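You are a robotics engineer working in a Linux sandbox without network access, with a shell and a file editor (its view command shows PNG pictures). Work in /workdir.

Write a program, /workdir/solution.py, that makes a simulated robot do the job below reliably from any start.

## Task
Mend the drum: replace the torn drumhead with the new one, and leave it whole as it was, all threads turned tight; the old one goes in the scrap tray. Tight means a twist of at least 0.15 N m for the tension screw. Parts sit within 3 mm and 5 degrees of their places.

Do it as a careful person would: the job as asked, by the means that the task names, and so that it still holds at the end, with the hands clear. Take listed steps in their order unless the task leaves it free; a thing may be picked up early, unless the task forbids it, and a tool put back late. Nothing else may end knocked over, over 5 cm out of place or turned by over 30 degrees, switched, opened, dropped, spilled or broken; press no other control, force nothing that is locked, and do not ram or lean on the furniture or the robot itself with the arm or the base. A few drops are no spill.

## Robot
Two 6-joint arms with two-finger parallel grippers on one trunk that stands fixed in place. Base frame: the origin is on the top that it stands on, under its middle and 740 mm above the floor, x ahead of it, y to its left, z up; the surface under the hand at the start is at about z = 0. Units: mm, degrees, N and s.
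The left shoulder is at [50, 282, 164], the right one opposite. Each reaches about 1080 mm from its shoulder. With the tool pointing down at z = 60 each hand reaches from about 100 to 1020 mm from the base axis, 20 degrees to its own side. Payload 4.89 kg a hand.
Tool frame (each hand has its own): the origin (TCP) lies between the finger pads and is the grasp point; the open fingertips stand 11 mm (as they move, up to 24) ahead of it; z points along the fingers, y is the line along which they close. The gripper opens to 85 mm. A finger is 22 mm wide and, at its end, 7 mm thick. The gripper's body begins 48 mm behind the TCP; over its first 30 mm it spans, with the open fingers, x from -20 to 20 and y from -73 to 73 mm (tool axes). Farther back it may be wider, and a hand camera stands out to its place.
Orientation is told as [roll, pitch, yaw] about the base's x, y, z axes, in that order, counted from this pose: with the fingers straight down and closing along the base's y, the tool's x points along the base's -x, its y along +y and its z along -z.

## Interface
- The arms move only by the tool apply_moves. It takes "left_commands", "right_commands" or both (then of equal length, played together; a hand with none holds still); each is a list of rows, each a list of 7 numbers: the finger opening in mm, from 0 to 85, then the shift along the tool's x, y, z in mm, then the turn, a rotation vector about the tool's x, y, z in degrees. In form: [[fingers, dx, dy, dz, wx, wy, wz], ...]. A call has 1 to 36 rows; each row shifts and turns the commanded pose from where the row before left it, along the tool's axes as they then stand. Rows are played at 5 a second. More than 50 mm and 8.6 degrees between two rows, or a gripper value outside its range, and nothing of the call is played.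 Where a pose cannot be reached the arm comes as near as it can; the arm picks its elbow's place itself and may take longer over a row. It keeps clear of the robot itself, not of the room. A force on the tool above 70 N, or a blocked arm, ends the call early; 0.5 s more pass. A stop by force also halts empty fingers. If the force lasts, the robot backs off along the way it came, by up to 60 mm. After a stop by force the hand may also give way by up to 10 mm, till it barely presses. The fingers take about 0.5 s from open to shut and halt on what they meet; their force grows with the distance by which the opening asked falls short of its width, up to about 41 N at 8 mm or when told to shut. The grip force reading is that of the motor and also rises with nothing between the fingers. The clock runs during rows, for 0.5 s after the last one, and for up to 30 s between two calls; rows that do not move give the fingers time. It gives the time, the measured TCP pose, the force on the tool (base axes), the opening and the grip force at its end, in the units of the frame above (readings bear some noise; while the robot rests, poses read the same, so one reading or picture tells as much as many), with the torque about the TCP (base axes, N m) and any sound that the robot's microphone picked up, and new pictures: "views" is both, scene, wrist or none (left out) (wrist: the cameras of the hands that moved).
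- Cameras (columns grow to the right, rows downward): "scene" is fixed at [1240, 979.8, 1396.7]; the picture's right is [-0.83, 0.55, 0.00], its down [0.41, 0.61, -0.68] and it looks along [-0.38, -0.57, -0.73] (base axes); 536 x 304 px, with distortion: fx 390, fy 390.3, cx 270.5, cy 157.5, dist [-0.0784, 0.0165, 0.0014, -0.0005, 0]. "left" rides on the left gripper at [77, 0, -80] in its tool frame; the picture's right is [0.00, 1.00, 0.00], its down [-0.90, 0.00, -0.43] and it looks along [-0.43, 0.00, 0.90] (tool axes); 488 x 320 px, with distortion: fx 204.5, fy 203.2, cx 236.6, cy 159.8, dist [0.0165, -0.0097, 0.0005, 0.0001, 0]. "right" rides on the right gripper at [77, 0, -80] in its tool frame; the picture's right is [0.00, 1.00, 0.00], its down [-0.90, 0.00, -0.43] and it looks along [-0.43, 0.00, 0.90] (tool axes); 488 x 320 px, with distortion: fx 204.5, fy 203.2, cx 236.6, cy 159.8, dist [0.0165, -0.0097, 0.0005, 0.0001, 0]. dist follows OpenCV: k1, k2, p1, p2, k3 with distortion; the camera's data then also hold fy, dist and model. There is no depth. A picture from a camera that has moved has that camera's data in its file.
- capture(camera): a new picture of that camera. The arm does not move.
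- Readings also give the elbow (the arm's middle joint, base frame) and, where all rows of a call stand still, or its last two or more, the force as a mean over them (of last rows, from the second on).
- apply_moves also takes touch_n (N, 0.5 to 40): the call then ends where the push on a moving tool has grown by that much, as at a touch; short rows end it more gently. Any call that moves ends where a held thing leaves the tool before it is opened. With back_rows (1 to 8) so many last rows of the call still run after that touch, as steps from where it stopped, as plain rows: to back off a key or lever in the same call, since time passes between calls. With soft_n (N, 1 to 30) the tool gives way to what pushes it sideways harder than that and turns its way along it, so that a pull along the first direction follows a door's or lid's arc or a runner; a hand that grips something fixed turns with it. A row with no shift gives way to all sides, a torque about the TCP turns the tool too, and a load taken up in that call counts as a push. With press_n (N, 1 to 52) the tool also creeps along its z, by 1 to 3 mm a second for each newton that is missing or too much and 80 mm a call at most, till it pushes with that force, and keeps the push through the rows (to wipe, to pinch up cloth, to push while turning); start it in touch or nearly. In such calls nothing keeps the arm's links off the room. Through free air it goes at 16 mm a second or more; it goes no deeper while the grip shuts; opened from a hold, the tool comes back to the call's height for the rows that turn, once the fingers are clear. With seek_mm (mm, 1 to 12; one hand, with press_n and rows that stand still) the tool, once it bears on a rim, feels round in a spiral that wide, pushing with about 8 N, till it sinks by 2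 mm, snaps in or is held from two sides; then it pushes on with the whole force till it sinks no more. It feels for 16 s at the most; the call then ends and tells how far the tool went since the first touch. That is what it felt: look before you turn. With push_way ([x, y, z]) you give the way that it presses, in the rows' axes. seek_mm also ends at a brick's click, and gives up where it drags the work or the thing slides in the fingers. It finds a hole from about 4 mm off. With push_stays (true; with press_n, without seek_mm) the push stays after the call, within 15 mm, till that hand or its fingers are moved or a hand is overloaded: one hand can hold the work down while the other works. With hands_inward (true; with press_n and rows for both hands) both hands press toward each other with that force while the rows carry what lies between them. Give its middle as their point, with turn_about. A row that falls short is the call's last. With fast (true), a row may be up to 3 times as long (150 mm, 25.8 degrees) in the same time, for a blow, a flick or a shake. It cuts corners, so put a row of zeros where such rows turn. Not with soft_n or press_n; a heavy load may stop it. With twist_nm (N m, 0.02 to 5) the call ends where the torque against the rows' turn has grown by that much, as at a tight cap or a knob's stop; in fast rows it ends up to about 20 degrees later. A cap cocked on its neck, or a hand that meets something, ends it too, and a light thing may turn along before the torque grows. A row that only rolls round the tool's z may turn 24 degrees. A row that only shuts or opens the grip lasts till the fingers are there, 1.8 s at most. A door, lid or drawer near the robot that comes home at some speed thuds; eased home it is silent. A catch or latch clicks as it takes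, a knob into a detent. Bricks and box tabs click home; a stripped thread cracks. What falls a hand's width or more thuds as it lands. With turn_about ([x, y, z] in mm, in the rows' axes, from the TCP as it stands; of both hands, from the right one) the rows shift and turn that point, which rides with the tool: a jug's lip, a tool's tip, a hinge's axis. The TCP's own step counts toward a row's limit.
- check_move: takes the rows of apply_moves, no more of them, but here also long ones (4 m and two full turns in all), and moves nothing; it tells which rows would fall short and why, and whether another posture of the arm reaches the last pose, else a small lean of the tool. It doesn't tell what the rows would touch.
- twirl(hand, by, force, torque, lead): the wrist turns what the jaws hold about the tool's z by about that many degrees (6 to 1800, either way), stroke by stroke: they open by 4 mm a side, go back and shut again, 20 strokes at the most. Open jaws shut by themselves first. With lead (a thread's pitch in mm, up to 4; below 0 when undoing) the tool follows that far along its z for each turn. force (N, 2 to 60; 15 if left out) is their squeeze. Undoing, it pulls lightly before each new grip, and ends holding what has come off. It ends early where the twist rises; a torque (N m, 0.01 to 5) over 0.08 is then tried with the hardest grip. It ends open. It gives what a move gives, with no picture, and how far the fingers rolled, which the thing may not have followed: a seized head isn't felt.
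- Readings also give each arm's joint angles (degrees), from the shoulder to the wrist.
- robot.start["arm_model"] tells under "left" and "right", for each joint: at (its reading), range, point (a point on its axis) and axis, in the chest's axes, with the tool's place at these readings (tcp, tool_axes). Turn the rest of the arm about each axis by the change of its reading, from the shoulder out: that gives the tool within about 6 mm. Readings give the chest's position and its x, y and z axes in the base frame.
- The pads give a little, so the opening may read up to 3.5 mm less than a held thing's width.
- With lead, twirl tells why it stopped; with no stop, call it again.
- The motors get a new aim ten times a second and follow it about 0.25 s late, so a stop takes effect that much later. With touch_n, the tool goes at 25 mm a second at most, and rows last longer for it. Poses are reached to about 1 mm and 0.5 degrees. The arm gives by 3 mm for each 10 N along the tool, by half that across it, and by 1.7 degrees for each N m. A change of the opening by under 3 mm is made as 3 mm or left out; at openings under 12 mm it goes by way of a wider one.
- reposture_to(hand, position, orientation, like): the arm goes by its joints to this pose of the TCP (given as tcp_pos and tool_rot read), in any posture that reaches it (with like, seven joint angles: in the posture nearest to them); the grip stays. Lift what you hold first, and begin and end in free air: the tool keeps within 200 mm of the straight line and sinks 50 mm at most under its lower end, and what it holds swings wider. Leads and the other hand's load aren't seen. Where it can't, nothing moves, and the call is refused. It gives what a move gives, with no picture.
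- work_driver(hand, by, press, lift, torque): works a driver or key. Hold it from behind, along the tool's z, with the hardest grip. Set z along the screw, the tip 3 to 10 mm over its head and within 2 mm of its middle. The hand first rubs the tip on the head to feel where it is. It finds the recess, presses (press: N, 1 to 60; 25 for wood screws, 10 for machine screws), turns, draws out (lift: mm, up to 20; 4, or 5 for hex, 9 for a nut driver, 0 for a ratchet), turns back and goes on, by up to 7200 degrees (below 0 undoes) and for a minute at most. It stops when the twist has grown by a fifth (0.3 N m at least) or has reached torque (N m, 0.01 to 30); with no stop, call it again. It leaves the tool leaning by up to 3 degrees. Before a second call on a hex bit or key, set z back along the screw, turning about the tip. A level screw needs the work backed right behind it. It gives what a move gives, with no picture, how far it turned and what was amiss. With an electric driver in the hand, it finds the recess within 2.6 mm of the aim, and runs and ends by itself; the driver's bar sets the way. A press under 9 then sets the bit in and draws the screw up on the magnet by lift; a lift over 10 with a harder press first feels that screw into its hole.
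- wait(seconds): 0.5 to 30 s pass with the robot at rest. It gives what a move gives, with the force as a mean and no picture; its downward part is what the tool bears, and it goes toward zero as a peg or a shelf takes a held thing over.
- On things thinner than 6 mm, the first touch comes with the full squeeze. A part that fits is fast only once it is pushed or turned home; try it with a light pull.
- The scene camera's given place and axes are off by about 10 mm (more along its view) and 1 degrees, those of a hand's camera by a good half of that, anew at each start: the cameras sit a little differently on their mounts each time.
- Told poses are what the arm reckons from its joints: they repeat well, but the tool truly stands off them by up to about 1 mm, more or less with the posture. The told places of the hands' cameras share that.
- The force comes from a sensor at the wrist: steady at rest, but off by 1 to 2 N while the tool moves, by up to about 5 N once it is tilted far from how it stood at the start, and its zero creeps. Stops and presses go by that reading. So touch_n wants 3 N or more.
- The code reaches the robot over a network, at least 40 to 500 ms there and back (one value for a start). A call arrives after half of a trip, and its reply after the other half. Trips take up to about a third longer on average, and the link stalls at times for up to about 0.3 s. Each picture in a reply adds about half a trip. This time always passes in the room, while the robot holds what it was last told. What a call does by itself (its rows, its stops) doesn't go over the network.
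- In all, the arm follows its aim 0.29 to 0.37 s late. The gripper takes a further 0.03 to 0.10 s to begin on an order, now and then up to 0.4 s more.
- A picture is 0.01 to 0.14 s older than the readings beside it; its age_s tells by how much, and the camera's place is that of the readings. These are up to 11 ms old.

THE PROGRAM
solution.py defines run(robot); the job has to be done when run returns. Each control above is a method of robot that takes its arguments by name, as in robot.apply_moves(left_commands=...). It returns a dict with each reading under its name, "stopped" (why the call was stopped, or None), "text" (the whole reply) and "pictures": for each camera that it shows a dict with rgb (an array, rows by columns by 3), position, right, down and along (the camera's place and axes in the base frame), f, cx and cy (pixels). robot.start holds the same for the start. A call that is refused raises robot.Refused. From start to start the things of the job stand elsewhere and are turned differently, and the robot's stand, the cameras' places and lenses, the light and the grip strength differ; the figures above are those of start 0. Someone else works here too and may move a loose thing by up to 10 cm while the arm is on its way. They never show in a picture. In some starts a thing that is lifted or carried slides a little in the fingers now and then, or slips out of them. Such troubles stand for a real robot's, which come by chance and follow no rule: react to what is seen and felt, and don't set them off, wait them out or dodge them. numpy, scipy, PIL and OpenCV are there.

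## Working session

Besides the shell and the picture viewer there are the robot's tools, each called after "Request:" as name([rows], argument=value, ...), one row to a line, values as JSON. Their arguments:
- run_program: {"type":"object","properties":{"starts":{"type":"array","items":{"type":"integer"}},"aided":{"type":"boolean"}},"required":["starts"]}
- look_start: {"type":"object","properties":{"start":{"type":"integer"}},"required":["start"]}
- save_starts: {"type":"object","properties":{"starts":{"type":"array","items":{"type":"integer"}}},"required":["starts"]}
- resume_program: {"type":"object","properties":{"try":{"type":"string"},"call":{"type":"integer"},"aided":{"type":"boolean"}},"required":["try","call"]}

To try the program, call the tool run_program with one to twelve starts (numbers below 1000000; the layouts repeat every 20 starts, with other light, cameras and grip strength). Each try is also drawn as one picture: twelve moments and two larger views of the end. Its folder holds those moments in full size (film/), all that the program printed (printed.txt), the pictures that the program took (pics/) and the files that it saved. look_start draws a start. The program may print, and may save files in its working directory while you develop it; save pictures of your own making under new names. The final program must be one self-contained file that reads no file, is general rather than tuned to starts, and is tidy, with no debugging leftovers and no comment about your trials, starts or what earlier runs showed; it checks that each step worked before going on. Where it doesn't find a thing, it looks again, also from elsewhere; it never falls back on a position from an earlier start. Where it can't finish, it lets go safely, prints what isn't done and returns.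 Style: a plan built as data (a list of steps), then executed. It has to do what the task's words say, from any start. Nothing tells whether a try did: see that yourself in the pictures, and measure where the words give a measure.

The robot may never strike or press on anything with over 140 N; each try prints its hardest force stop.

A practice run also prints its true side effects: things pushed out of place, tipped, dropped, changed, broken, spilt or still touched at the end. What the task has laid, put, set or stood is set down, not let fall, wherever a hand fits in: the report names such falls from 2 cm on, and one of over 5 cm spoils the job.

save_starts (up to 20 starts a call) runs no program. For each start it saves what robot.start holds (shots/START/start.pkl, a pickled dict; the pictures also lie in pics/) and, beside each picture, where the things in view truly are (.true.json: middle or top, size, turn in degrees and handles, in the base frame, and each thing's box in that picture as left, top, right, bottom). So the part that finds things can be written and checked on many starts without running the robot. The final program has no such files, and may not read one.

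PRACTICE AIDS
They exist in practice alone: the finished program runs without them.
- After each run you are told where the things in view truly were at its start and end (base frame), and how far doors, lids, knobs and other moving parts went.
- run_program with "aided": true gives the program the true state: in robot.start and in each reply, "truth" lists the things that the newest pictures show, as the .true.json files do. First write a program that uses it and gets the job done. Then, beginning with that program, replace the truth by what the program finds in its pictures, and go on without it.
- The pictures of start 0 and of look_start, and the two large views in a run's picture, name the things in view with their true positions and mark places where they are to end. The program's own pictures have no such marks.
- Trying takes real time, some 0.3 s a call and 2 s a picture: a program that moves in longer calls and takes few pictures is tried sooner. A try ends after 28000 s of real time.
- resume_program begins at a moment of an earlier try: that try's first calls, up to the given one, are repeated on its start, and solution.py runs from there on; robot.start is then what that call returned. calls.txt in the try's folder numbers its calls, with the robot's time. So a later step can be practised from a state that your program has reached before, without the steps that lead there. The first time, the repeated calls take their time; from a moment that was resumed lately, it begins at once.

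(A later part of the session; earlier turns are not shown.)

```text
#27  t=46.1 l [450.0, 300.0, 329.8] [-0.1, 0.0, -160.5] err [0.0, -0.0, -0.2] F [0.5, -0.1, 0.4] T [0.0, 0.06, 0.0] o 85.1 0.1
#28  t=48.5 l [553.3, 59.0, 270.2] [-0.2, -0.1, -160.4] err [-0.7, 0.0, 0.2] F [0.0, 0.1, -0.1] T [-0.02, 0.0, 0.0] o 85.1 0.1
#30  t=51.2 l [553.7, 59.2, 270.0] [0.0, -0.2, -70.1] err [-0.3, 0.2, 0.0] F [0.3, 0.3, -0.3] T [-0.05, 0.04, 0.01] o 85.1 0.0
#31  t=52.8 l [591.2, 72.4, 215.2] [-0.1, -0.2, -70.2] err [-0.5, -0.1, 0.2] F [-0.3, -0.4, -0.1] T [0.05, -0.05, 0.0] o 85.1 0.1
#33  t=55.4 l [591.1, 72.4, 215.2] [-0.1, -0.2, 19.7] err [-0.6, -0.1, 0.2] F [0.3, -0.1, 0.0] T [0.01, 0.04, 0.0] o 85.1 0.1
#34  t=56.9 l [553.9, 59.2, 269.9] [-0.1, -0.2, 19.7] err [-0.1, 0.2, -0.1] F [0.5, 0.1, -0.7] T [-0.01, 0.08, -0.01] o 85.1 0.1
#36  t=59.5 l [554.0, 59.2, 269.9] [0.0, 0.0, 109.6] err [0.0, 0.2, -0.1] F [0.5, -0.4, -0.6] T [0.06, 0.06, 0.0] o 85.1 0.0
#37  t=61.1 l [592.2, 72.0, 215.3] [0.1, 0.0, 109.6] err [0.5, -0.5, 0.3] F [0.4, -0.4, -0.1] T [0.04, 0.05, 0.0] o 85.1 0.0
#39  t=63.3 l [591.8, 72.3, 279.6] [-0.1, 0.0, 109.6] err [0.1, -0.2, -0.4] F [0.2, -0.3, -0.7] T [0.05, 0.03, -0.02] o 85.1 0.1
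#40  t=66.2 l [591.7, 72.3, 279.7] [0.0, -0.2, -90.0] err [0.0, -0.2, -0.3] F [-0.1, -0.1, -0.4] T [0.0, -0.01, 0.0] o 85.1 0.1
#41  t=68.4 l [476.2, 187.8, 200.3] [0.1, -0.3, -90.0] err [0.2, -0.2, 0.3] F [1.0, 0.0, -0.2] T [-0.01, 0.14, 0.0] o 85.1 0.1
#43  t=71.4 l [449.6, 370.3, 229.7] [0.1, -0.3, -90.0] err [-0.4, -0.7, -0.3] F [0.7, -0.4, -0.8] T [0.07, 0.08, 0.0] o 85.1 0.1
#45  t=74.4 l [419.6, 180.3, 379.7] [0.1, -0.1, -90.0] err [-0.4, 0.3, -0.3] F [0.1, -0.2, -0.2] T [0.02, 0.02, 0.0] o 85.1 0.1
#46  t=77.6 l [420.2, 180.4, 380.3] [0.1, 0.0, 124.9] err [0.2, 0.4, 0.3] F [0.8, 0.0, -0.6] T [0.0, 0.11, 0.0] o 85.1 0.1
leaf [('drum leaflet', [197.0, -29.0, 133.0], 89.0, 0)]
#48  t=80.7 l [420.1, 180.3, 379.9] [0.0, -0.2, 0.0] err [0.1, 0.3, -0.1] F [0.7, -0.2, -0.4] T [0.03, 0.09, -0.01] o 85.1 0.0
#49  t=82.5 l [449.9, 300.5, 329.8] [-0.1, -0.2, 0.0] err [-0.1, 0.5, -0.2] F [0.4, -0.4, -0.5] T [0.06, 0.06, 0.0] o 85.1 0.1

start 11: the program ran to its end; ended at 61 s after 49 calls; force stops 0; side effects: none; picture: runs/010_start11/film.png
truly, at the start (base frame, mm): small drum middle [540.0, -55.0, 50.0], turned 109.0 degrees; new drumhead middle [433.0, -312.0, 40.0], turned 79.0 degrees; drum hoop middle [540.0, -55.0, 102.0], turned 109.0 degrees; tension screw middle [454.0, -13.0, 94.0], turned 109.0 degrees; tension screw middle [498.0, -142.0, 94.0], turned 109.0 degrees; tension screw middle [626.0, -98.0, 94.0], turned 109.0 degrees; tension screw middle [582.0, 31.0, 94.0], turned 109.0 degrees; torn drumhead middle [540.0, -55.0, 92.0], turned 109.0 degrees; scrap tray top [451.0, 276.0, 5.0], turned 103.0 degrees; drumhead stand middle [433.0, -312.0, 24.0], turned 79.0 degrees; scrap tray middle [451.0, 276.0, 14.0], turned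 103.0 degrees; screw stand middle [488.0, 107.0, 23.0], turned 93.0 degrees
truly, at the end (base frame, mm): small drum middle [540.0, -55.0, 50.0], turned 109.0 degrees; new drumhead middle [433.0, -312.0, 40.0], turned 79.0 degrees; drum hoop middle [540.0, -55.0, 102.0], turned 109.0 degrees; tension screw middle [454.0, -13.0, 94.0], turned 109.0 degrees; tension screw middle [498.0, -142.0, 94.0], turned 109.0 degrees; tension screw middle [626.0, -98.0, 94.0], turned 109.0 degrees; tension screw middle [582.0, 31.0, 94.0], turned 109.0 degrees; torn drumhead middle [540.0, -55.0, 92.0], turned 109.0 degrees; scrap tray top [451.0, 276.0, 5.0], turned 103.0 degrees; drumhead stand middle [433.0, -312.0, 24.0], turned 79.0 degrees; scrap tray middle [451.0, 276.0, 14.0], turned 103.0 degrees; screw stand middle [488.0, 107.0, 23.0], turned 93.0 degrees; drum leaflet middle [199.0, -60.0, 133.0], turned 89.0 degrees
 0.0, 0.0] o 85.1 0.0
#23  t=27.2 r [467.8, 107.5, 230.3] [0.1, 0.1, 90.1] err [-0.2, 0.5, 0.3] F [0.2, -0.1, -0.1] T [0.03, 0.02, -0.01] o 85.1 0.0
#25  t=29.0 r [467.8, 107.3, 230.3] [0.0, -0.2, 0.1] err [-0.2, 0.3, 0.3] F [0.1, 0.0, -0.8] T [0.0, 0.0, 0.0] o 85.1 0.2
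#26  t=31.7 r [450.2, -299.5, 330.1] [0.2, -0.3, 0.2] err [0.2, 0.5, 0.1] F [0.8, -0.2, -0.1] T [0.02, 0.11, -0.01] o 85.1 0.0
#27  t=34.1 l [449.6, 299.7, 330.0] [-0.1, -0.2, -168.1] err [-0.4, -0.3, 0.0] F [0.0, -0.4, 0.3] T [0.04, 0.01, 0.0] o 85.1 0.0
#28  t=36.7 l [519.5, -25.2, 269.7] [-0.3, -0.2, -168.0] err [-0.5, -0.2, -0.3] F [0.0, 0.6, 0.1] T [-0.1, 0.01, 0.0] o 85.1 0.0
#30  t=38.4 l [519.8, -24.8, 270.2] [-0.1, -0.1, -78.3] err [-0.2, 0.2, 0.2] F [0.1, 0.4, 0.1] T [-0.06, 0.03, 0.01] o 85.1 0.1
#31  t=39.6 l [559.0, -16.7, 215.4] [-0.2, -0.1, -78.4] err [-0.2, 0.2, 0.4] F [-0.3, -0.2, 0.5] T [0.02, -0.03, 0.02] o 85.1 0.0
#33  t=41.3 l [558.9, -16.6, 215.1] [0.0, -0.1, 11.8] err [-0.3, 0.3, 0.1] F [0.4, 0.5, 0.1] T [-0.08, 0.06, 0.01] o 85.1 0.0
#34  t=42.6 l [519.9, -24.8, 270.6] [-0.1, -0.2, 11.8] err [-0.1, 0.2, 0.6] F [-0.3, 0.4, 0.2] T [-0.06, -0.03, 0.0] o 85.1 0.1
#36  t=44.3 l [519.8, -24.8, 270.4] [0.1, -0.2, 101.8] err [-0.2, 0.2, 0.4] F [0.8, -0.2, 0.4] T [0.03, 0.13, 0.0] o 85.1 0.0
#37  t=45.6 l [558.8, -17.2, 215.0] [0.1, -0.2, 101.6] err [-0.4, -0.3, 0.0] F [-0.4, 0.3, 0.1] T [-0.05, -0.06, 0.0] o 85.1 0.0
#39  t=47.0 l [558.9, -16.6, 279.9] [0.0, -0.1, 101.7] err [-0.3, 0.3, -0.1] F [0.2, -0.1, -0.4] T [-0.01, 0.02, 0.0] o 85.1 0.0
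#40  t=49.6 l [559.3, -16.9, 280.0] [-0.1, -0.2, -90.2] err [0.1, -0.0, 0.0] F [0.1, 0.6, -0.3] T [-0.09, 0.02, 0.0] o 85.1 0.0
#41  t=51.1 l [487.6, 107.3, 200.2] [-0.1, -0.3, -90.1] err [-0.4, 0.3, 0.2] F [0.2, -0.1, 0.7] T [0.03, 0.01, 0.0] o 85.1 0.1
#43  t=52.9 l [451.1, 275.8, 230.2] [0.0, -0.4, -90.1] err [0.1, -0.2, 0.2] F [0.5, -0.1, 0.1] T [0.01, 0.08, 0.0] o 85.1 0.1
#45  t=54.8 l [420.2, 179.9, 380.0] [0.0, -0.1, -90.1] err [0.2, -0.1, 0.0] F [-0.5, 0.6, -0.2] T [-0.1, -0.07, -0.01] o 85.1 0.0
#46  t=57.6 l [420.5, 179.9, 379.8] [0.1, -0.2, 124.8] err [0.5, -0.1, -0.2] F [0.0, 0.6, 0.3] T [-0.09, 0.0, -0.01] o 85.1 0.0
leaf [('drum leaflet', [199.0, -60.0, 133.0], 89.0, 0)]
#48  t=59.8 l [420.3, 179.9, 380.1] [0.0, -0.2, 0.1] err [0.3, -0.1, 0.1] F [-0.4, 0.5, -0.1] T [-0.07, -0.06, -0.01] o 85.1 0.0
#49  t=61.2 l [450.0, 300.3, 330.2] [-0.2, -0.1, 0.2] err [0.0, 0.3, 0.2] F [0.0, -0.4, 0.2] T [0.07, 0.0, 0.01] o 85.1 0.0

start 13: the program ran to its end; ended at 58 s after 49 calls; force stops 0; side effects: none; picture: runs/010_start13/film.png
truly, at the start (base frame, mm): small drum middle [592.0, -119.0, 50.0], turned 97.0 degrees; new drumhead middle [416.0, -329.0, 40.0], turned 94.0 degrees; drum hoop middle [592.0, -119.0, 102.0], turned 97.0 degrees; tension screw middle [516.0, -59.0, 94.0], turned 97.0 degrees; tension screw middle [532.0, -194.0, 94.0], turned 97.0 degrees; tension screw middle [667.0, -178.0, 94.0], turned 97.0 degrees; tension screw middle [651.0, -44.0, 94.0], turned 97.0 degrees; torn drumhead middle [592.0, -119.0, 92.0], turned 97.0 degrees; scrap tray top [454.0, 298.0, 5.0], turned 97.0 degrees; drumhead stand middle [416.0, -329.0, 24.0], turned 94.0 degrees; screw stand middle [524.0, 74.0, 23.0], turned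 101.0 degrees; scrap tray middle [454.0, 298.0, 14.0], turned 97.0 degrees
truly, at the end (base frame, mm): small drum middle [592.0, -119.0, 50.0], turned 97.0 degrees; new drumhead middle [416.0, -329.0, 40.0], turned 94.0 degrees; drum hoop middle [592.0, -119.0, 102.0], turned 97.0 degrees; tension screw middle [516.0, -59.0, 94.0], turned 97.0 degrees; tension screw middle [532.0, -194.0, 94.0], turned 97.0 degrees; tension screw middle [667.0, -178.0, 94.0], turned 97.0 degrees; tension screw middle [651.0, -44.0, 94.0], turned 97.0 degrees; torn drumhead middle [592.0, -119.0, 92.0], turned 97.0 degrees; scrap tray top [454.0, 298.0, 5.0], turned 97.0 degrees; drumhead stand middle [416.0, -329.0, 24.0], turned 94.0 degrees; scrap tray middle [454.0, 298.0, 14.0], turned 97.0 degrees; screw stand middle [524.0, 74.0, 23.0], turned 101.0 degrees; drum leaflet middle [200.0, -75.0, 133.0], turned 90.0 degrees
o 85.2 0.1
#23  t=25.4 r [504.4, 73.6, 230.9] [0.1, -0.2, 90.1] err [0.4, -0.4, 0.9] F [0.0, 0.2, 0.2] T [-0.03, 0.01, 0.01] o 85.2 0.0
#25  t=27.8 r [503.6, 74.3, 231.0] [0.2, -0.1, 0.1] err [-0.4, 0.3, 1.0] F [0.0, 0.1, -0.2] T [0.0, 0.03, 0.0] o 85.2 0.1
#26  t=30.2 r [450.2, -300.5, 329.4] [0.4, -0.3, 0.1] err [0.2, -0.5, -0.6] F [0.2, -0.1, 0.1] T [0.0, 0.05, 0.01] o 85.2 0.2
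#27  t=32.5 l [449.9, 300.0, 330.1] [-0.2, -0.2, -170.2] err [-0.1, 0.0, 0.1] F [-1.0, 0.3, 0.3] T [-0.02, -0.14, 0.01] o 85.2 0.2
#28  t=35.1 l [571.7, -88.8, 269.9] [-0.1, 0.1, -170.1] err [-0.3, 0.2, -0.1] F [-0.8, 0.1, -0.2] T [-0.02, -0.07, 0.01] o 85.2 0.0
#30  t=36.6 l [571.8, -88.7, 269.9] [0.2, 0.1, -80.1] err [-0.2, 0.3, -0.1] F [-0.4, 0.1, -0.3] T [-0.02, -0.05, 0.01] o 85.2 0.0
#31  t=37.6 l [611.4, -81.7, 215.1] [0.1, 0.1, -80.4] err [-0.0, 0.5, 0.1] F [-0.3, 0.6, 0.0] T [-0.08, -0.02, -0.01] o 85.2 0.1
#33  t=39.2 l [611.4, -81.7, 214.7] [0.3, 0.0, 10.2] err [-0.0, 0.5, -0.3] F [-0.2, 0.6, 0.1] T [-0.07, -0.03, 0.01] o 85.2 0.1
#34  t=40.2 l [572.0, -88.7, 269.8] [0.3, -0.1, 10.0] err [0.0, 0.3, -0.2] F [0.0, -0.1, 0.2] T [0.02, 0.01, 0.0] o 85.2 0.0
#36  t=41.7 l [572.1, -88.6, 269.7] [0.0, -0.2, 99.9] err [0.1, 0.4, -0.3] F [-0.7, 0.0, 0.6] T [0.01, -0.07, 0.01] o 85.2 0.1
#37  t=42.8 l [611.0, -81.7, 215.0] [0.1, -0.1, 99.7] err [-0.4, 0.5, 0.0] F [-0.7, 0.2, -0.1] T [-0.04, -0.07, -0.01] o 85.2 0.1
#39  t=43.9 l [611.2, -81.9, 279.5] [0.0, 0.0, 99.7] err [-0.2, 0.3, -0.5] F [-0.4, 0.4, -0.3] T [-0.05, -0.04, 0.01] o 85.2 0.1
#40  t=46.3 l [611.1, -81.8, 279.5] [-0.2, 0.0, -90.1] err [-0.3, 0.4, -0.5] F [-0.3, -0.1, -0.1] T [0.02, -0.03, 0.01] o 85.2 0.0
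#41  t=48.1 l [523.3, 74.5, 200.2] [-0.2, -0.1, -89.9] err [-0.7, 0.5, 0.2] F [0.2, 0.1, 0.3] T [-0.01, 0.04, 0.01] o 85.2 0.0
#43  t=50.0 l [452.9, 298.0, 229.5] [-0.1, -0.3, -89.9] err [-1.1, -0.0, -0.5] F [-0.6, 0.0, -0.1] T [0.03, -0.06, 0.02] o 85.2 0.1
#45  t=51.7 l [419.5, 180.0, 380.3] [-0.1, 0.1, -89.9] err [-0.5, 0.0, 0.3] F [0.2, 0.4, -0.7] T [-0.05, 0.06, -0.01] o 85.2 0.0
#46  t=54.4 l [419.6, 179.7, 379.8] [0.0, -0.1, 125.3] err [-0.4, -0.3, -0.2] F [0.5, 0.2, 0.0] T [-0.04, 0.08, 0.01] o 85.2 0.1
leaf [('drum leaflet', [200.0, -75.0, 133.0], 90.0, 0)]
#48  t=56.3 l [419.6, 179.8, 380.6] [0.0, -0.1, -0.1] err [-0.4, -0.2, 0.6] F [0.0, -0.3, 0.0] T [0.05, 0.01, 0.0] o 85.2 0.0
#49  t=57.5 l [449.2, 299.9, 329.7] [-0.3, 0.0, 0.1] err [-0.8, -0.1, -0.3] F [0.0, 0.0, -0.4] T [0.0, 0.02, 0.0] o 85.2 0.0

start 17: the program ran to its end; ended at 82 s after 49 calls; force stops 0; side effects: none; picture: runs/010_start17/film.png
truly, at the start (base frame, mm): small drum middle [506.0, -72.0, 50.0], turned 70.0 degrees; new drumhead middle [435.0, -340.0, 40.0], turned 104.0 degrees; drum hoop middle [506.0, -72.0, 102.0], turned 70.0 degrees; tension screw middle [465.0, 15.0, 94.0], turned 70.0 degrees; tension screw middle [419.0, -113.0, 94.0], turned 70.0 degrees; tension screw middle [547.0, -159.0, 94.0], turned 70.0 degrees; tension screw middle [593.0, -31.0, 94.0], turned 70.0 degrees; torn drumhead middle [506.0, -72.0, 92.0], turned 70.0 degrees; scrap tray top [459.0, 305.0, 5.0], turned 98.0 degrees; screw stand middle [505.0, 123.0, 23.0], turned 77.0 degrees; scrap tray middle [459.0, 305.0, 14.0], turned 98.0 degrees; drumhead stand middle [435.0, -340.0, 24.0], turned 104.0 degrees
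truly, at the end (base frame, mm): small drum middle [506.0, -72.0, 50.0], turned 70.0 degrees; new drumhead middle [435.0, -340.0, 40.0], turned 104.0 degrees; drum hoop middle [506.0, -72.0, 102.0], turned 70.0 degrees; tension screw middle [465.0, 15.0, 94.0], turned 70.0 degrees; tension screw middle [419.0, -113.0, 94.0], turned 70.0 degrees; tension screw middle [547.0, -159.0, 94.0], turned 70.0 degrees; tension screw middle [593.0, -31.0, 94.0], turned 70.0 degrees; torn drumhead middle [506.0, -72.0, 92.0], turned 70.0 degrees; scrap tray top [459.0, 305.0, 5.0], turned 98.0 degrees; drumhead stand middle [435.0, -340.0, 24.0], turned 104.0 degrees; scrap tray middle [459.0, 305.0, 14.0], turned 98.0 degrees; screw stand middle [505.0, 123.0, 23.0], turned 77.0 degrees; drum leaflet middle [207.0, -88.0, 133.0], turned 90.0 degrees
o 85.2 0.1
#23  t=37.0 r [486.0, 122.6, 229.7] [0.2, -0.2, 89.7] err [1.0, -0.4, -0.3] F [-0.4, -0.4, 0.1] T [0.06, -0.07, 0.0] o 85.2 0.0
#25  t=39.7 r [485.9, 122.8, 229.8] [-0.2, 0.0, -0.3] err [0.9, -0.2, -0.2] F [-0.3, 0.0, 0.6] T [0.01, -0.04, 0.0] o 85.2 0.0
#26  t=42.9 r [450.6, -299.5, 329.9] [-0.1, 0.0, -0.1] err [0.6, 0.5, -0.1] F [-0.1, 0.2, 0.6] T [-0.03, 0.0, -0.01] o 85.2 0.0
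#27  t=45.5 l [449.9, 299.9, 329.8] [-0.2, -0.2, -171.3] err [-0.1, -0.1, -0.2] F [0.3, 0.1, 0.0] T [-0.01, 0.04, -0.01] o 85.2 0.1
#28  t=48.3 l [485.3, -42.0, 270.4] [-0.3, -0.1, -171.0] err [-0.7, -0.0, 0.4] F [0.6, 0.5, 0.1] T [-0.07, 0.08, -0.01] o 85.2 0.1
#30  t=51.1 l [485.8, -42.2, 270.1] [-0.1, -0.1, -81.0] err [-0.2, -0.2, 0.1] F [0.1, 0.6, 0.1] T [-0.08, 0.02, -0.02] o 85.2 0.0
#31  t=52.6 l [525.6, -36.0, 214.4] [-0.2, -0.1, -81.1] err [0.1, -0.1, -0.6] F [-0.1, 0.6, 0.4] T [-0.07, -0.04, -0.02] o 85.2 0.0
#33  t=55.2 l [525.3, -36.2, 214.7] [0.0, -0.2, 9.1] err [-0.2, -0.3, -0.3] F [0.2, 0.1, 0.4] T [-0.02, 0.01, 0.0] o 85.2 0.0
#34  t=56.7 l [485.3, -41.6, 269.8] [0.0, -0.3, 8.9] err [-0.7, 0.4, -0.2] F [0.1, -0.3, 0.3] T [0.04, 0.01, -0.01] o 85.2 0.0
#36  t=59.3 l [485.7, -41.7, 269.4] [0.0, -0.3, 98.9] err [-0.3, 0.3, -0.6] F [0.2, 0.5, 0.1] T [-0.05, 0.0, -0.03] o 85.2 0.0
#37  t=60.8 l [525.5, -35.4, 214.5] [0.1, 0.0, 98.6] err [-0.0, 0.5, -0.5] F [0.0, -0.1, 0.4] T [0.01, 0.0, 0.01] o 85.2 0.0
#39  t=63.0 l [525.2, -35.4, 280.2] [0.0, 0.0, 98.6] err [-0.3, 0.5, 0.2] F [0.4, 0.4, -0.3] T [-0.05, 0.05, -0.03] o 85.2 0.0
#40  t=66.0 l [525.2, -35.5, 279.7] [-0.3, 0.0, -90.1] err [-0.3, 0.4, -0.3] F [0.5, 0.6, -0.3] T [-0.07, 0.06, -0.02] o 85.2 0.1
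#41  t=67.9 l [504.7, 123.4, 199.3] [0.0, -0.1, -90.0] err [-0.3, 0.4, -0.7] F [0.4, 0.3, 0.6] T [-0.03, 0.04, -0.01] o 85.2 0.1
#43  t=70.7 l [458.5, 305.1, 230.3] [0.1, -0.1, -90.0] err [-0.5, 0.1, 0.3] F [0.4, 0.2, 0.0] T [-0.01, 0.03, -0.02] o 85.2 0.0
#45  t=73.5 l [420.0, 179.7, 379.5] [0.1, 0.3, -90.0] err [0.0, -0.3, -0.5] F [0.1, 0.8, -0.1] T [-0.1, 0.01, -0.01] o 85.2 0.1
#46  t=76.6 l [420.5, 179.8, 380.0] [0.3, -0.1, 125.4] err [0.5, -0.2, 0.0] F [0.0, 0.1, 0.3] T [0.0, -0.01, 0.0] o 85.2 0.2
leaf [('drum leaflet', [207.0, -88.0, 133.0], 90.0, 0)]
#48  t=79.7 l [420.4, 179.7, 379.7] [0.2, 0.0, -0.3] err [0.4, -0.3, -0.3] F [0.2, 0.0, 0.0] T [-0.01, 0.01, -0.03] o 85.2 0.1
#49  t=81.3 l [449.7, 300.3, 329.6] [-0.1, 0.1, 0.0] err [-0.3, 0.3, -0.4] F [0.1, 0.1, 0.3] T [0.01, 0.02, -0.01] o 85.2 0.1

start 18: the program ran to its end; ended at 64 s after 49 calls; force stops 0; side effects: none; picture: runs/010_start18/film.png
truly, at the start (base frame, mm): small drum middle [619.0, -222.0, 50.0], turned 114.0 degrees; new drumhead middle [407.0, -337.0, 40.0], turned 88.0 degrees; drum hoop middle [619.0, -222.0, 102.0], turned 114.0 degrees; tension screw middle [529.0, -187.0, 94.0], turned 114.0 degrees; tension screw middle [584.0, -312.0, 94.0], turned 114.0 degrees; tension screw middle [708.0, -257.0, 94.0], turned 114.0 degrees; tension screw middle [654.0, -133.0, 94.0], turned 114.0 degrees; torn drumhead middle [619.0, -222.0, 92.0], turned 114.0 degrees; scrap tray top [474.0, 257.0, 5.0], turned 89.0 degrees; drumhead stand middle [407.0, -337.0, 24.0], turned 88.0 degrees; screw stand middle [513.0, 57.0, 23.0], turned 109.0 degrees; drum leaflet middle [197.0, -43.0, 133.0], turned 89.0 degrees; scrap tray middle [474.0, 257.0, 14.0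], turned 89.0 degrees
truly, at the end (base frame, mm): small drum middle [619.0, -222.0, 50.0], turned 114.0 degrees; new drumhead middle [407.0, -337.0, 40.0], turned 88.0 degrees; drum hoop middle [619.0, -222.0, 102.0], turned 114.0 degrees; tension screw middle [529.0, -187.0, 94.0], turned 114.0 degrees; tension screw middle [584.0, -312.0, 94.0], turned 114.0 degrees; tension screw middle [708.0, -257.0, 94.0], turned 114.0 degrees; tension screw middle [654.0, -133.0, 94.0], turned 114.0 degrees; torn drumhead middle [619.0, -222.0, 92.0], turned 114.0 degrees; scrap tray top [474.0, 257.0, 5.0], turned 89.0 degrees; drumhead stand middle [407.0, -337.0, 24.0], turned 88.0 degrees; scrap tray middle [474.0, 257.0, 14.0], turned 89.0 degrees; screw stand middle [513.0, 57.0, 23.0], turned 109.0 degrees; drum leaflet middle [198.0, -46.0, 133.0], turned 89.0 degrees
1.7] F [0.0, 0.4, 0.0] T [-0.07, 0.0, -0.02] o 85.2 0.0
#31  t=41.7 l [649.4, -185.2, 213.0] [-0.2, 0.4, -83.5] err [10.6, 3.2, -2.0] F [-0.3, 0.2, 0.6] T [-0.02, -0.04, -0.01] o 85.2 0.0
#33  t=43.3 l [649.4, -185.1, 213.0] [0.3, 0.0, 6.3] err [10.6, 3.3, -2.0] F [-0.7, 0.5, 0.7] T [-0.07, -0.09, -0.01] o 85.2 0.1
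#34  t=44.4 l [609.6, -189.2, 268.5] [0.3, -0.1, 6.2] err [10.6, 2.8, -1.5] F [0.0, 0.5, -0.1] T [-0.07, 0.0, -0.01] o 85.2 0.1
#36  t=46.1 l [609.3, -189.1, 268.0] [-0.1, -0.1, 96.7] err [10.3, 2.9, -2.0] F [-0.1, 0.1, 0.3] T [-0.01, -0.01, -0.01] o 85.2 0.0
#37  t=47.2 l [649.5, -184.9, 213.6] [0.0, -0.1, 96.4] err [10.7, 3.5, -1.4] F [0.5, -0.2, 0.8] T [0.01, 0.08, 0.0] o 85.2 0.1
#39  t=49.7 l [648.4, -186.0, 257.8] [-0.6, 0.5, 96.3] err [0.0, 0.0, 0.0] F [1.6, -1.6, -2.3] T [0.16, 0.15, -0.02] o 85.2 0.0 the left upper arm leant on something, up to 82 N hardest press of base, trunk or arm so far: 82 N stops so far: 1 stopped in row 2 (left hand): the arm was blocked (upper arm on something outside)
#40  t=52.2 l [648.2, -186.2, 253.1] [0.5, -0.5, -90.0] err [-0.2, -0.2, -4.7] F [-0.1, 0.2, 0.4] T [-0.04, -0.01, -0.01] o 85.2 0.2 the left upper arm leant on something, up to 7 N hardest press of base, trunk or arm so far: 82 N stops so far: 1
#41  t=54.3 l [512.8, 57.1, 195.9] [0.2, 0.0, -89.9] err [-0.2, 0.1, -4.1] F [0.0, 0.1, 0.1] T [0.01, -0.01, -0.01] o 85.2 0.1 hardest press of base, trunk or arm so far: 82 N stops so far: 1
#43  t=56.2 l [472.6, 256.9, 225.2] [0.1, -0.1, -89.9] err [-1.4, -0.1, -4.8] F [0.2, -0.3, 0.4] T [0.05, 0.01, -0.02] o 85.2 0.0 hardest press of base, trunk or arm so far: 82 N stops so far: 1
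#45  t=57.9 l [418.9, 179.9, 375.5] [0.2, 0.3, -89.9] err [-1.1, -0.1, -4.5] F [0.1, 0.2, 0.1] T [-0.04, 0.03, -0.02] o 85.2 0.1 hardest press of base, trunk or arm so far: 82 N stops so far: 1
#46  t=60.6 l [419.3, 180.0, 375.7] [0.1, -0.2, 125.5] err [-0.7, -0.0, -4.3] F [0.2, 0.5, -0.1] T [-0.06, 0.02, -0.01] o 85.2 0.0 hardest press of base, trunk or arm so far: 82 N stops so far: 1
leaf [('drum leaflet', [198.0, -46.0, 133.0], 89.0, 0)]
#48  t=62.6 l [419.1, 179.9, 375.7] [0.0, -0.3, 0.2] err [-0.9, -0.1, -4.3] F [-0.2, 0.6, 0.2] T [-0.08, -0.02, -0.01] o 85.2 0.1 hardest press of base, trunk or arm so far: 82 N stops so far: 1
#49  t=63.9 l [449.1, 300.5, 325.6] [-0.2, -0.1, 0.0] err [-0.9, 0.5, -4.4] F [-0.2, -0.3, 0.5] T [0.04, -0.03, -0.02] o 85.2 0.1 hardest press of base, trunk or arm so far: 82 N stops so far: 1

start 19: the program ran to its end; ended at 63 s after 49 calls; force stops 0; side effects: none; picture: runs/010_start19/film.png
truly, at the start (base frame, mm): small drum middle [608.0, -102.0, 50.0], turned 99.0 degrees; new drumhead middle [422.0, -317.0, 40.0], turned 77.0 degrees; drum hoop middle [608.0, -102.0, 102.0], turned 99.0 degrees; tension screw middle [531.0, -46.0, 94.0], turned 99.0 degrees; tension screw middle [551.0, -180.0, 94.0], turned 99.0 degrees; tension screw middle [686.0, -159.0, 94.0], turned 99.0 degrees; tension screw middle [665.0, -25.0, 94.0], turned 99.0 degrees; torn drumhead middle [608.0, -102.0, 92.0], turned 99.0 degrees; scrap tray top [454.0, 258.0, 5.0], turned 95.0 degrees; drumhead stand middle [422.0, -317.0, 24.0], turned 77.0 degrees; scrap tray middle [454.0, 258.0, 14.0], turned 95.0 degrees; screw stand middle [528.0, 69.0, 23.0], turned 89.0 degrees
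truly, at the end (base frame, mm): small drum middle [608.0, -102.0, 50.0], turned 99.0 degrees; new drumhead middle [422.0, -317.0, 40.0], turned 77.0 degrees; drum hoop middle [608.0, -102.0, 102.0], turned 99.0 degrees; tension screw middle [531.0, -46.0, 94.0], turned 99.0 degrees; tension screw middle [551.0, -180.0, 94.0], turned 99.0 degrees; tension screw middle [686.0, -159.0, 94.0], turned 99.0 degrees; tension screw middle [665.0, -25.0, 94.0], turned 99.0 degrees; torn drumhead middle [608.0, -102.0, 92.0], turned 99.0 degrees; scrap tray top [454.0, 258.0, 5.0], turned 95.0 degrees; drumhead stand middle [422.0, -317.0, 24.0], turned 77.0 degrees; scrap tray middle [454.0, 258.0, 14.0], turned 95.0 degrees; screw stand middle [528.0, 69.0, 23.0], turned 89.0 degrees; drum leaflet middle [199.0, -65.0, 133.0], turned 90.0 degrees
3 0.0
#23  t=28.1 r [507.4, 69.6, 229.7] [0.2, 0.1, 90.0] err [-0.6, 0.6, -0.3] F [-0.1, -0.7, 0.1] T [0.13, -0.04, 0.01] o 85.3 0.1
#25  t=30.0 r [507.5, 69.3, 229.8] [0.0, 0.0, 0.1] err [-0.5, 0.3, -0.2] F [0.1, -0.3, -0.2] T [0.02, -0.01, 0.0] o 85.3 0.1
#26  t=32.6 r [450.1, -299.7, 329.6] [0.2, -0.1, 0.2] err [0.1, 0.3, -0.4] F [0.0, -0.2, 0.2] T [0.02, 0.01, -0.01] o 85.3 0.0
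#27  t=35.0 l [449.8, 299.6, 329.8] [-0.1, -0.1, -168.3] err [-0.2, -0.4, -0.2] F [0.5, 0.5, -0.2] T [-0.07, 0.06, 0.02] o 85.3 0.1
#28  t=37.8 l [587.9, -72.2, 269.6] [-0.2, -0.1, -168.2] err [-0.1, -0.2, -0.4] F [0.2, 0.8, 0.0] T [-0.16, 0.03, 0.0] o 85.3 0.0
#30  t=39.6 l [587.9, -72.2, 269.6] [0.0, -0.1, -78.4] err [-0.1, -0.2, -0.4] F [0.7, 0.3, -0.1] T [-0.07, 0.09, -0.02] o 85.3 0.1
#31  t=40.8 l [627.2, -64.2, 215.5] [-0.1, -0.1, -78.6] err [0.0, -0.2, 0.5] F [0.0, 0.7, -1.0] T [-0.12, -0.01, 0.01] o 85.3 0.1
#33  t=42.6 l [627.1, -64.4, 214.8] [0.0, -0.2, 11.7] err [-0.1, -0.4, -0.2] F [0.1, 0.2, 0.0] T [-0.06, 0.01, 0.02] o 85.3 0.1
#34  t=43.8 l [588.4, -71.9, 270.2] [0.0, -0.3, 11.6] err [0.4, 0.1, 0.2] F [0.5, 0.5, -0.7] T [-0.1, 0.08, -0.01] o 85.3 0.1
#36  t=45.6 l [588.4, -71.9, 269.9] [0.1, -0.2, 101.7] err [0.4, 0.1, -0.1] F [0.0, -0.1, -0.4] T [-0.02, -0.01, -0.01] o 85.3 0.0
#37  t=46.9 l [627.3, -63.8, 215.2] [0.2, -0.2, 101.6] err [0.1, 0.2, 0.2] F [0.0, 0.1, 0.0] T [-0.06, -0.05, 0.02] o 85.3 0.0
#39  t=48.3 l [627.5, -63.8, 279.2] [0.1, -0.2, 101.6] err [0.3, 0.2, -0.8] F [0.2, 0.2, -0.9] T [-0.05, 0.01, -0.02] o 85.3 0.1
#40  t=51.0 l [627.7, -63.9, 279.6] [-0.1, -0.3, -89.9] err [0.5, 0.1, -0.4] F [0.4, -0.2, -0.7] T [0.02, 0.06, 0.02] o 85.3 0.1
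#41  t=52.8 l [527.8, 69.6, 200.1] [0.0, -0.4, -89.9] err [-0.2, 0.6, 0.1] F [-0.2, 0.9, -0.2] T [-0.13, -0.04, 0.0] o 85.3 0.0
#43  t=54.8 l [453.7, 257.7, 229.7] [0.2, -0.1, -89.9] err [-0.3, -0.3, -0.3] F [0.5, 0.1, -0.1] T [-0.02, 0.05, 0.02] o 85.3 0.0
#45  t=56.7 l [419.9, 180.1, 379.7] [0.2, 0.2, -90.0] err [-0.1, 0.1, -0.3] F [0.0, 0.1, -0.6] T [-0.01, -0.03, 0.0] o 85.3 0.0
#46  t=59.5 l [420.3, 180.1, 379.6] [0.3, 0.0, 124.8] err [0.3, 0.1, -0.4] F [-0.1, 0.2, -0.5] T [-0.05, -0.01, 0.01] o 85.3 0.1
leaf [('drum leaflet', [199.0, -65.0, 133.0], 90.0, 0)]
#48  t=61.7 l [420.2, 180.0, 379.4] [0.2, 0.0, -0.1] err [0.2, 0.0, -0.6] F [-0.2, 0.4, -1.1] T [-0.06, -0.05, 0.0] o 85.3 0.1
#49  t=63.1 l [450.0, 300.0, 330.2] [0.0, 0.1, 0.0] err [0.0, 0.0, 0.2] F [0.1, -0.1, -0.9] T [0.0, -0.03, 0.02] o 85.3 0.0

start 10: the program ran to its end; ended at 59 s after 49 calls; force stops 0; side effects: none; picture: runs/010_start10/film.png
truly, at the start (base frame, mm): small drum middle [581.0, -44.0, 50.0], turned 101.0 degrees; new drumhead middle [403.0, -285.0, 40.0], turned 90.0 degrees; drum hoop middle [581.0, -44.0, 102.0], turned 101.0 degrees; tension screw middle [501.0, 9.0, 94.0], turned 101.0 degrees; tension screw middle [527.0, -124.0, 94.0], turned 101.0 degrees; tension screw middle [661.0, -98.0, 94.0], turned 101.0 degrees; tension screw middle [634.0, 36.0, 94.0], turned 101.0 degrees; torn drumhead middle [581.0, -44.0, 92.0], turned 101.0 degrees; scrap tray top [463.0, 348.0, 5.0], turned 99.0 degrees; screw stand middle [570.0, 166.0, 23.0], turned 85.0 degrees; scrap tray middle [463.0, 348.0, 14.0], turned 99.0 degrees; drumhead stand middle [403.0, -285.0, 24.0], turned 90.0 degrees; drum leaflet middle [200.0, -25.0, 133.0], turned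 90.0 degrees
truly, at the end (base frame, mm): small drum middle [581.0, -44.0, 50.0], turned 101.0 degrees; new drumhead middle [403.0, -285.0, 40.0], turned 90.0 degrees; drum hoop middle [581.0, -44.0, 102.0], turned 101.0 degrees; tension screw middle [501.0, 9.0, 94.0], turned 101.0 degrees; tension screw middle [527.0, -124.0, 94.0], turned 101.0 degrees; tension screw middle [661.0, -98.0, 94.0], turned 101.0 degrees; tension screw middle [634.0, 36.0, 94.0], turned 101.0 degrees; torn drumhead middle [581.0, -44.0, 92.0], turned 101.0 degrees; scrap tray top [463.0, 348.0, 5.0], turned 99.0 degrees; drumhead stand middle [403.0, -285.0, 24.0], turned 90.0 degrees; scrap tray middle [463.0, 348.0, 14.0], turned 99.0 degrees; screw stand middle [570.0, 166.0, 23.0], turned 85.0 degrees; drum leaflet middle [200.0, -25.0, 133.0], turned 90.0 degrees
r [550.9, 165.4, 231.3] [0.1, -0.1, 90.1] err [0.9, -0.6, 1.3] F [-0.1, 0.0, -0.4] T [-0.02, -0.02, 0.0] o 85.1 0.0
#25  t=28.9 r [550.4, 166.4, 231.1] [0.0, -0.2, 0.1] err [0.4, 0.4, 1.1] F [0.0, 0.0, -0.2] T [-0.01, -0.01, 0.0] o 85.1 0.0
#26  t=31.8 r [450.6, -300.2, 330.9] [0.3, -0.3, 0.1] err [0.6, -0.2, 0.9] F [-0.6, 0.6, 0.3] T [-0.09, -0.09, 0.0] o 85.1 0.1
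#27  t=34.1 l [449.6, 300.7, 330.2] [0.0, -0.1, -166.0] err [-0.4, 0.7, 0.2] F [-0.1, 0.2, -1.0] T [-0.02, -0.02, 0.01] o 85.1 0.1
#28  t=36.5 l [561.2, -14.3, 269.5] [-0.1, -0.2, -165.8] err [0.2, -0.3, -0.5] F [-0.9, 1.3, -0.6] T [-0.18, -0.11, -0.01] o 85.1 0.0
#30  t=38.1 l [561.0, -14.2, 270.0] [-0.1, -0.2, -75.4] err [0.0, -0.2, 0.0] F [-0.1, 0.8, -0.2] T [-0.11, -0.01, 0.0] o 85.1 0.1
#31  t=39.2 l [599.7, -4.1, 215.0] [-0.2, -0.2, -75.7] err [-0.0, -0.0, 0.0] F [-0.2, -0.3, -1.1] T [0.03, -0.04, 0.02] o 85.1 0.1
#33  t=40.7 l [599.4, -4.2, 214.9] [-0.1, 0.2, 14.3] err [-0.3, -0.1, -0.1] F [-0.8, -0.2, 0.4] T [0.03, -0.13, 0.0] o 85.1 0.1
#34  t=41.8 l [561.2, -14.1, 269.6] [-0.1, 0.1, 14.1] err [0.2, -0.1, -0.4] F [-0.8, 0.0, -0.2] T [0.01, -0.12, -0.02] o 85.1 0.0
#36  t=43.4 l [561.1, -14.2, 269.6] [0.1, 0.2, 104.5] err [0.1, -0.2, -0.4] F [-0.4, -0.5, -0.5] T [0.08, -0.05, 0.0] o 85.1 0.0
#37  t=44.5 l [599.2, -3.9, 214.9] [0.2, 0.2, 104.3] err [-0.5, 0.2, -0.1] F [-0.1, 0.6, -0.4] T [-0.08, -0.02, 0.0] o 85.1 0.1
#39  t=45.6 l [599.3, -4.4, 279.7] [0.1, 0.2, 104.3] err [-0.4, -0.3, -0.3] F [-0.2, -0.7, -0.7] T [0.1, -0.03, -0.01] o 85.1 0.0
#40  t=48.1 l [599.7, -4.2, 280.2] [-0.1, -0.1, -90.3] err [-0.0, -0.1, 0.2] F [-1.0, 0.9, -0.5] T [-0.12, -0.15, -0.01] o 85.1 0.2
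#41  t=49.8 l [570.2, 166.3, 199.8] [0.0, -0.2, -90.0] err [0.2, 0.3, -0.2] F [0.1, 0.4, 0.1] T [-0.04, -0.01, 0.01] o 85.1 0.1
#43  t=51.5 l [462.9, 347.4, 229.6] [0.1, -0.3, -90.0] err [-0.1, -0.6, -0.4] F [-1.0, -0.2, -0.7] T [0.04, -0.14, 0.0] o 85.1 0.0
#45  t=53.5 l [419.9, 179.9, 380.1] [0.0, 0.1, -90.0] err [-0.1, -0.1, 0.1] F [-0.8, -0.1, -0.9] T [0.02, -0.09, -0.01] o 85.1 0.1
#46  t=56.1 l [420.1, 180.0, 379.6] [0.1, 0.1, 125.1] err [0.1, 0.0, -0.4] F [0.1, 0.1, -0.8] T [-0.01, 0.02, -0.01] o 85.1 0.0
leaf [('drum leaflet', [200.0, -25.0, 133.0], 90.0, 0)]
#48  t=58.1 l [420.1, 180.0, 380.0] [-0.1, 0.0, -0.2] err [0.1, 0.0, -0.0] F [0.2, -0.3, -0.5] T [0.04, 0.03, 0.0] o 85.1 0.1
#49  t=59.4 l [449.9, 299.9, 329.9] [-0.3, 0.0, -0.1] err [-0.1, -0.1, -0.1] F [-0.2, -0.5, 0.0] T [0.07, -0.05, 0.0] o 85.1 0.0
```

```bash
cd /workdir; for r in runs/010*; do echo $r $(stat -c '%y' $r/sl.png | cut -c12-19) $(stat -c '%y' $r/leaf.png| cut -c12-19) $(grep ^leaf $r/printed.txt) $(grep -cE "leant|stopped|reach" $r/printed.txt); done
```

```text
runs/010_start1 08:14:32 08:15:25 leaf [('drum leaflet', [201.0, -77.0, 133.0], 91.0, 0)] 0
runs/010_start10 08:14:04 08:14:59 leaf [('drum leaflet', [200.0, -25.0, 133.0], 90.0, 0)] 0
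runs/010_start11 08:14:04 08:14:58 leaf [('drum leaflet', [199.0, -60.0, 133.0], 89.0, 0)] 0
runs/010_start13 08:14:17 08:15:10 leaf [('drum leaflet', [200.0, -75.0, 133.0], 90.0, 0)] 0
runs/010_start17 08:14:05 08:15:14 leaf [('drum leaflet', [207.0, -88.0, 133.0], 90.0, 0)] 0
runs/010_start18 08:14:04 08:15:02 leaf [('drum leaflet', [198.0, -46.0, 133.0], 89.0, 0)] 2
runs/010_start19 08:14:18 08:15:13 leaf [('drum leaflet', [199.0, -65.0, 133.0], 90.0, 0)] 0
runs/010_start3 08:14:34 08:15:33 leaf [('drum leaflet', [203.0, -60.0, 133.0], 90.0, 0)] 0
runs/010_start5 08:14:18 08:15:17 leaf [('drum leaflet', [199.0, 8.0, 133.0], 91.0, 0)] 0
runs/010_start6 08:14:17 08:15:15 leaf [('drum leaflet', [200.0, -60.0, 133.0], 89.0, 0)] 0
runs/010_start8 08:14:34 08:15:31 leaf [('drum leaflet', [205.0, -152.0, 133.0], 90.0, 0)] 0
runs/010_start9 08:14:33 08:15:41 leaf [('drum leaflet', [197.0, -29.0, 133.0], 89.0, 0)] 0
```

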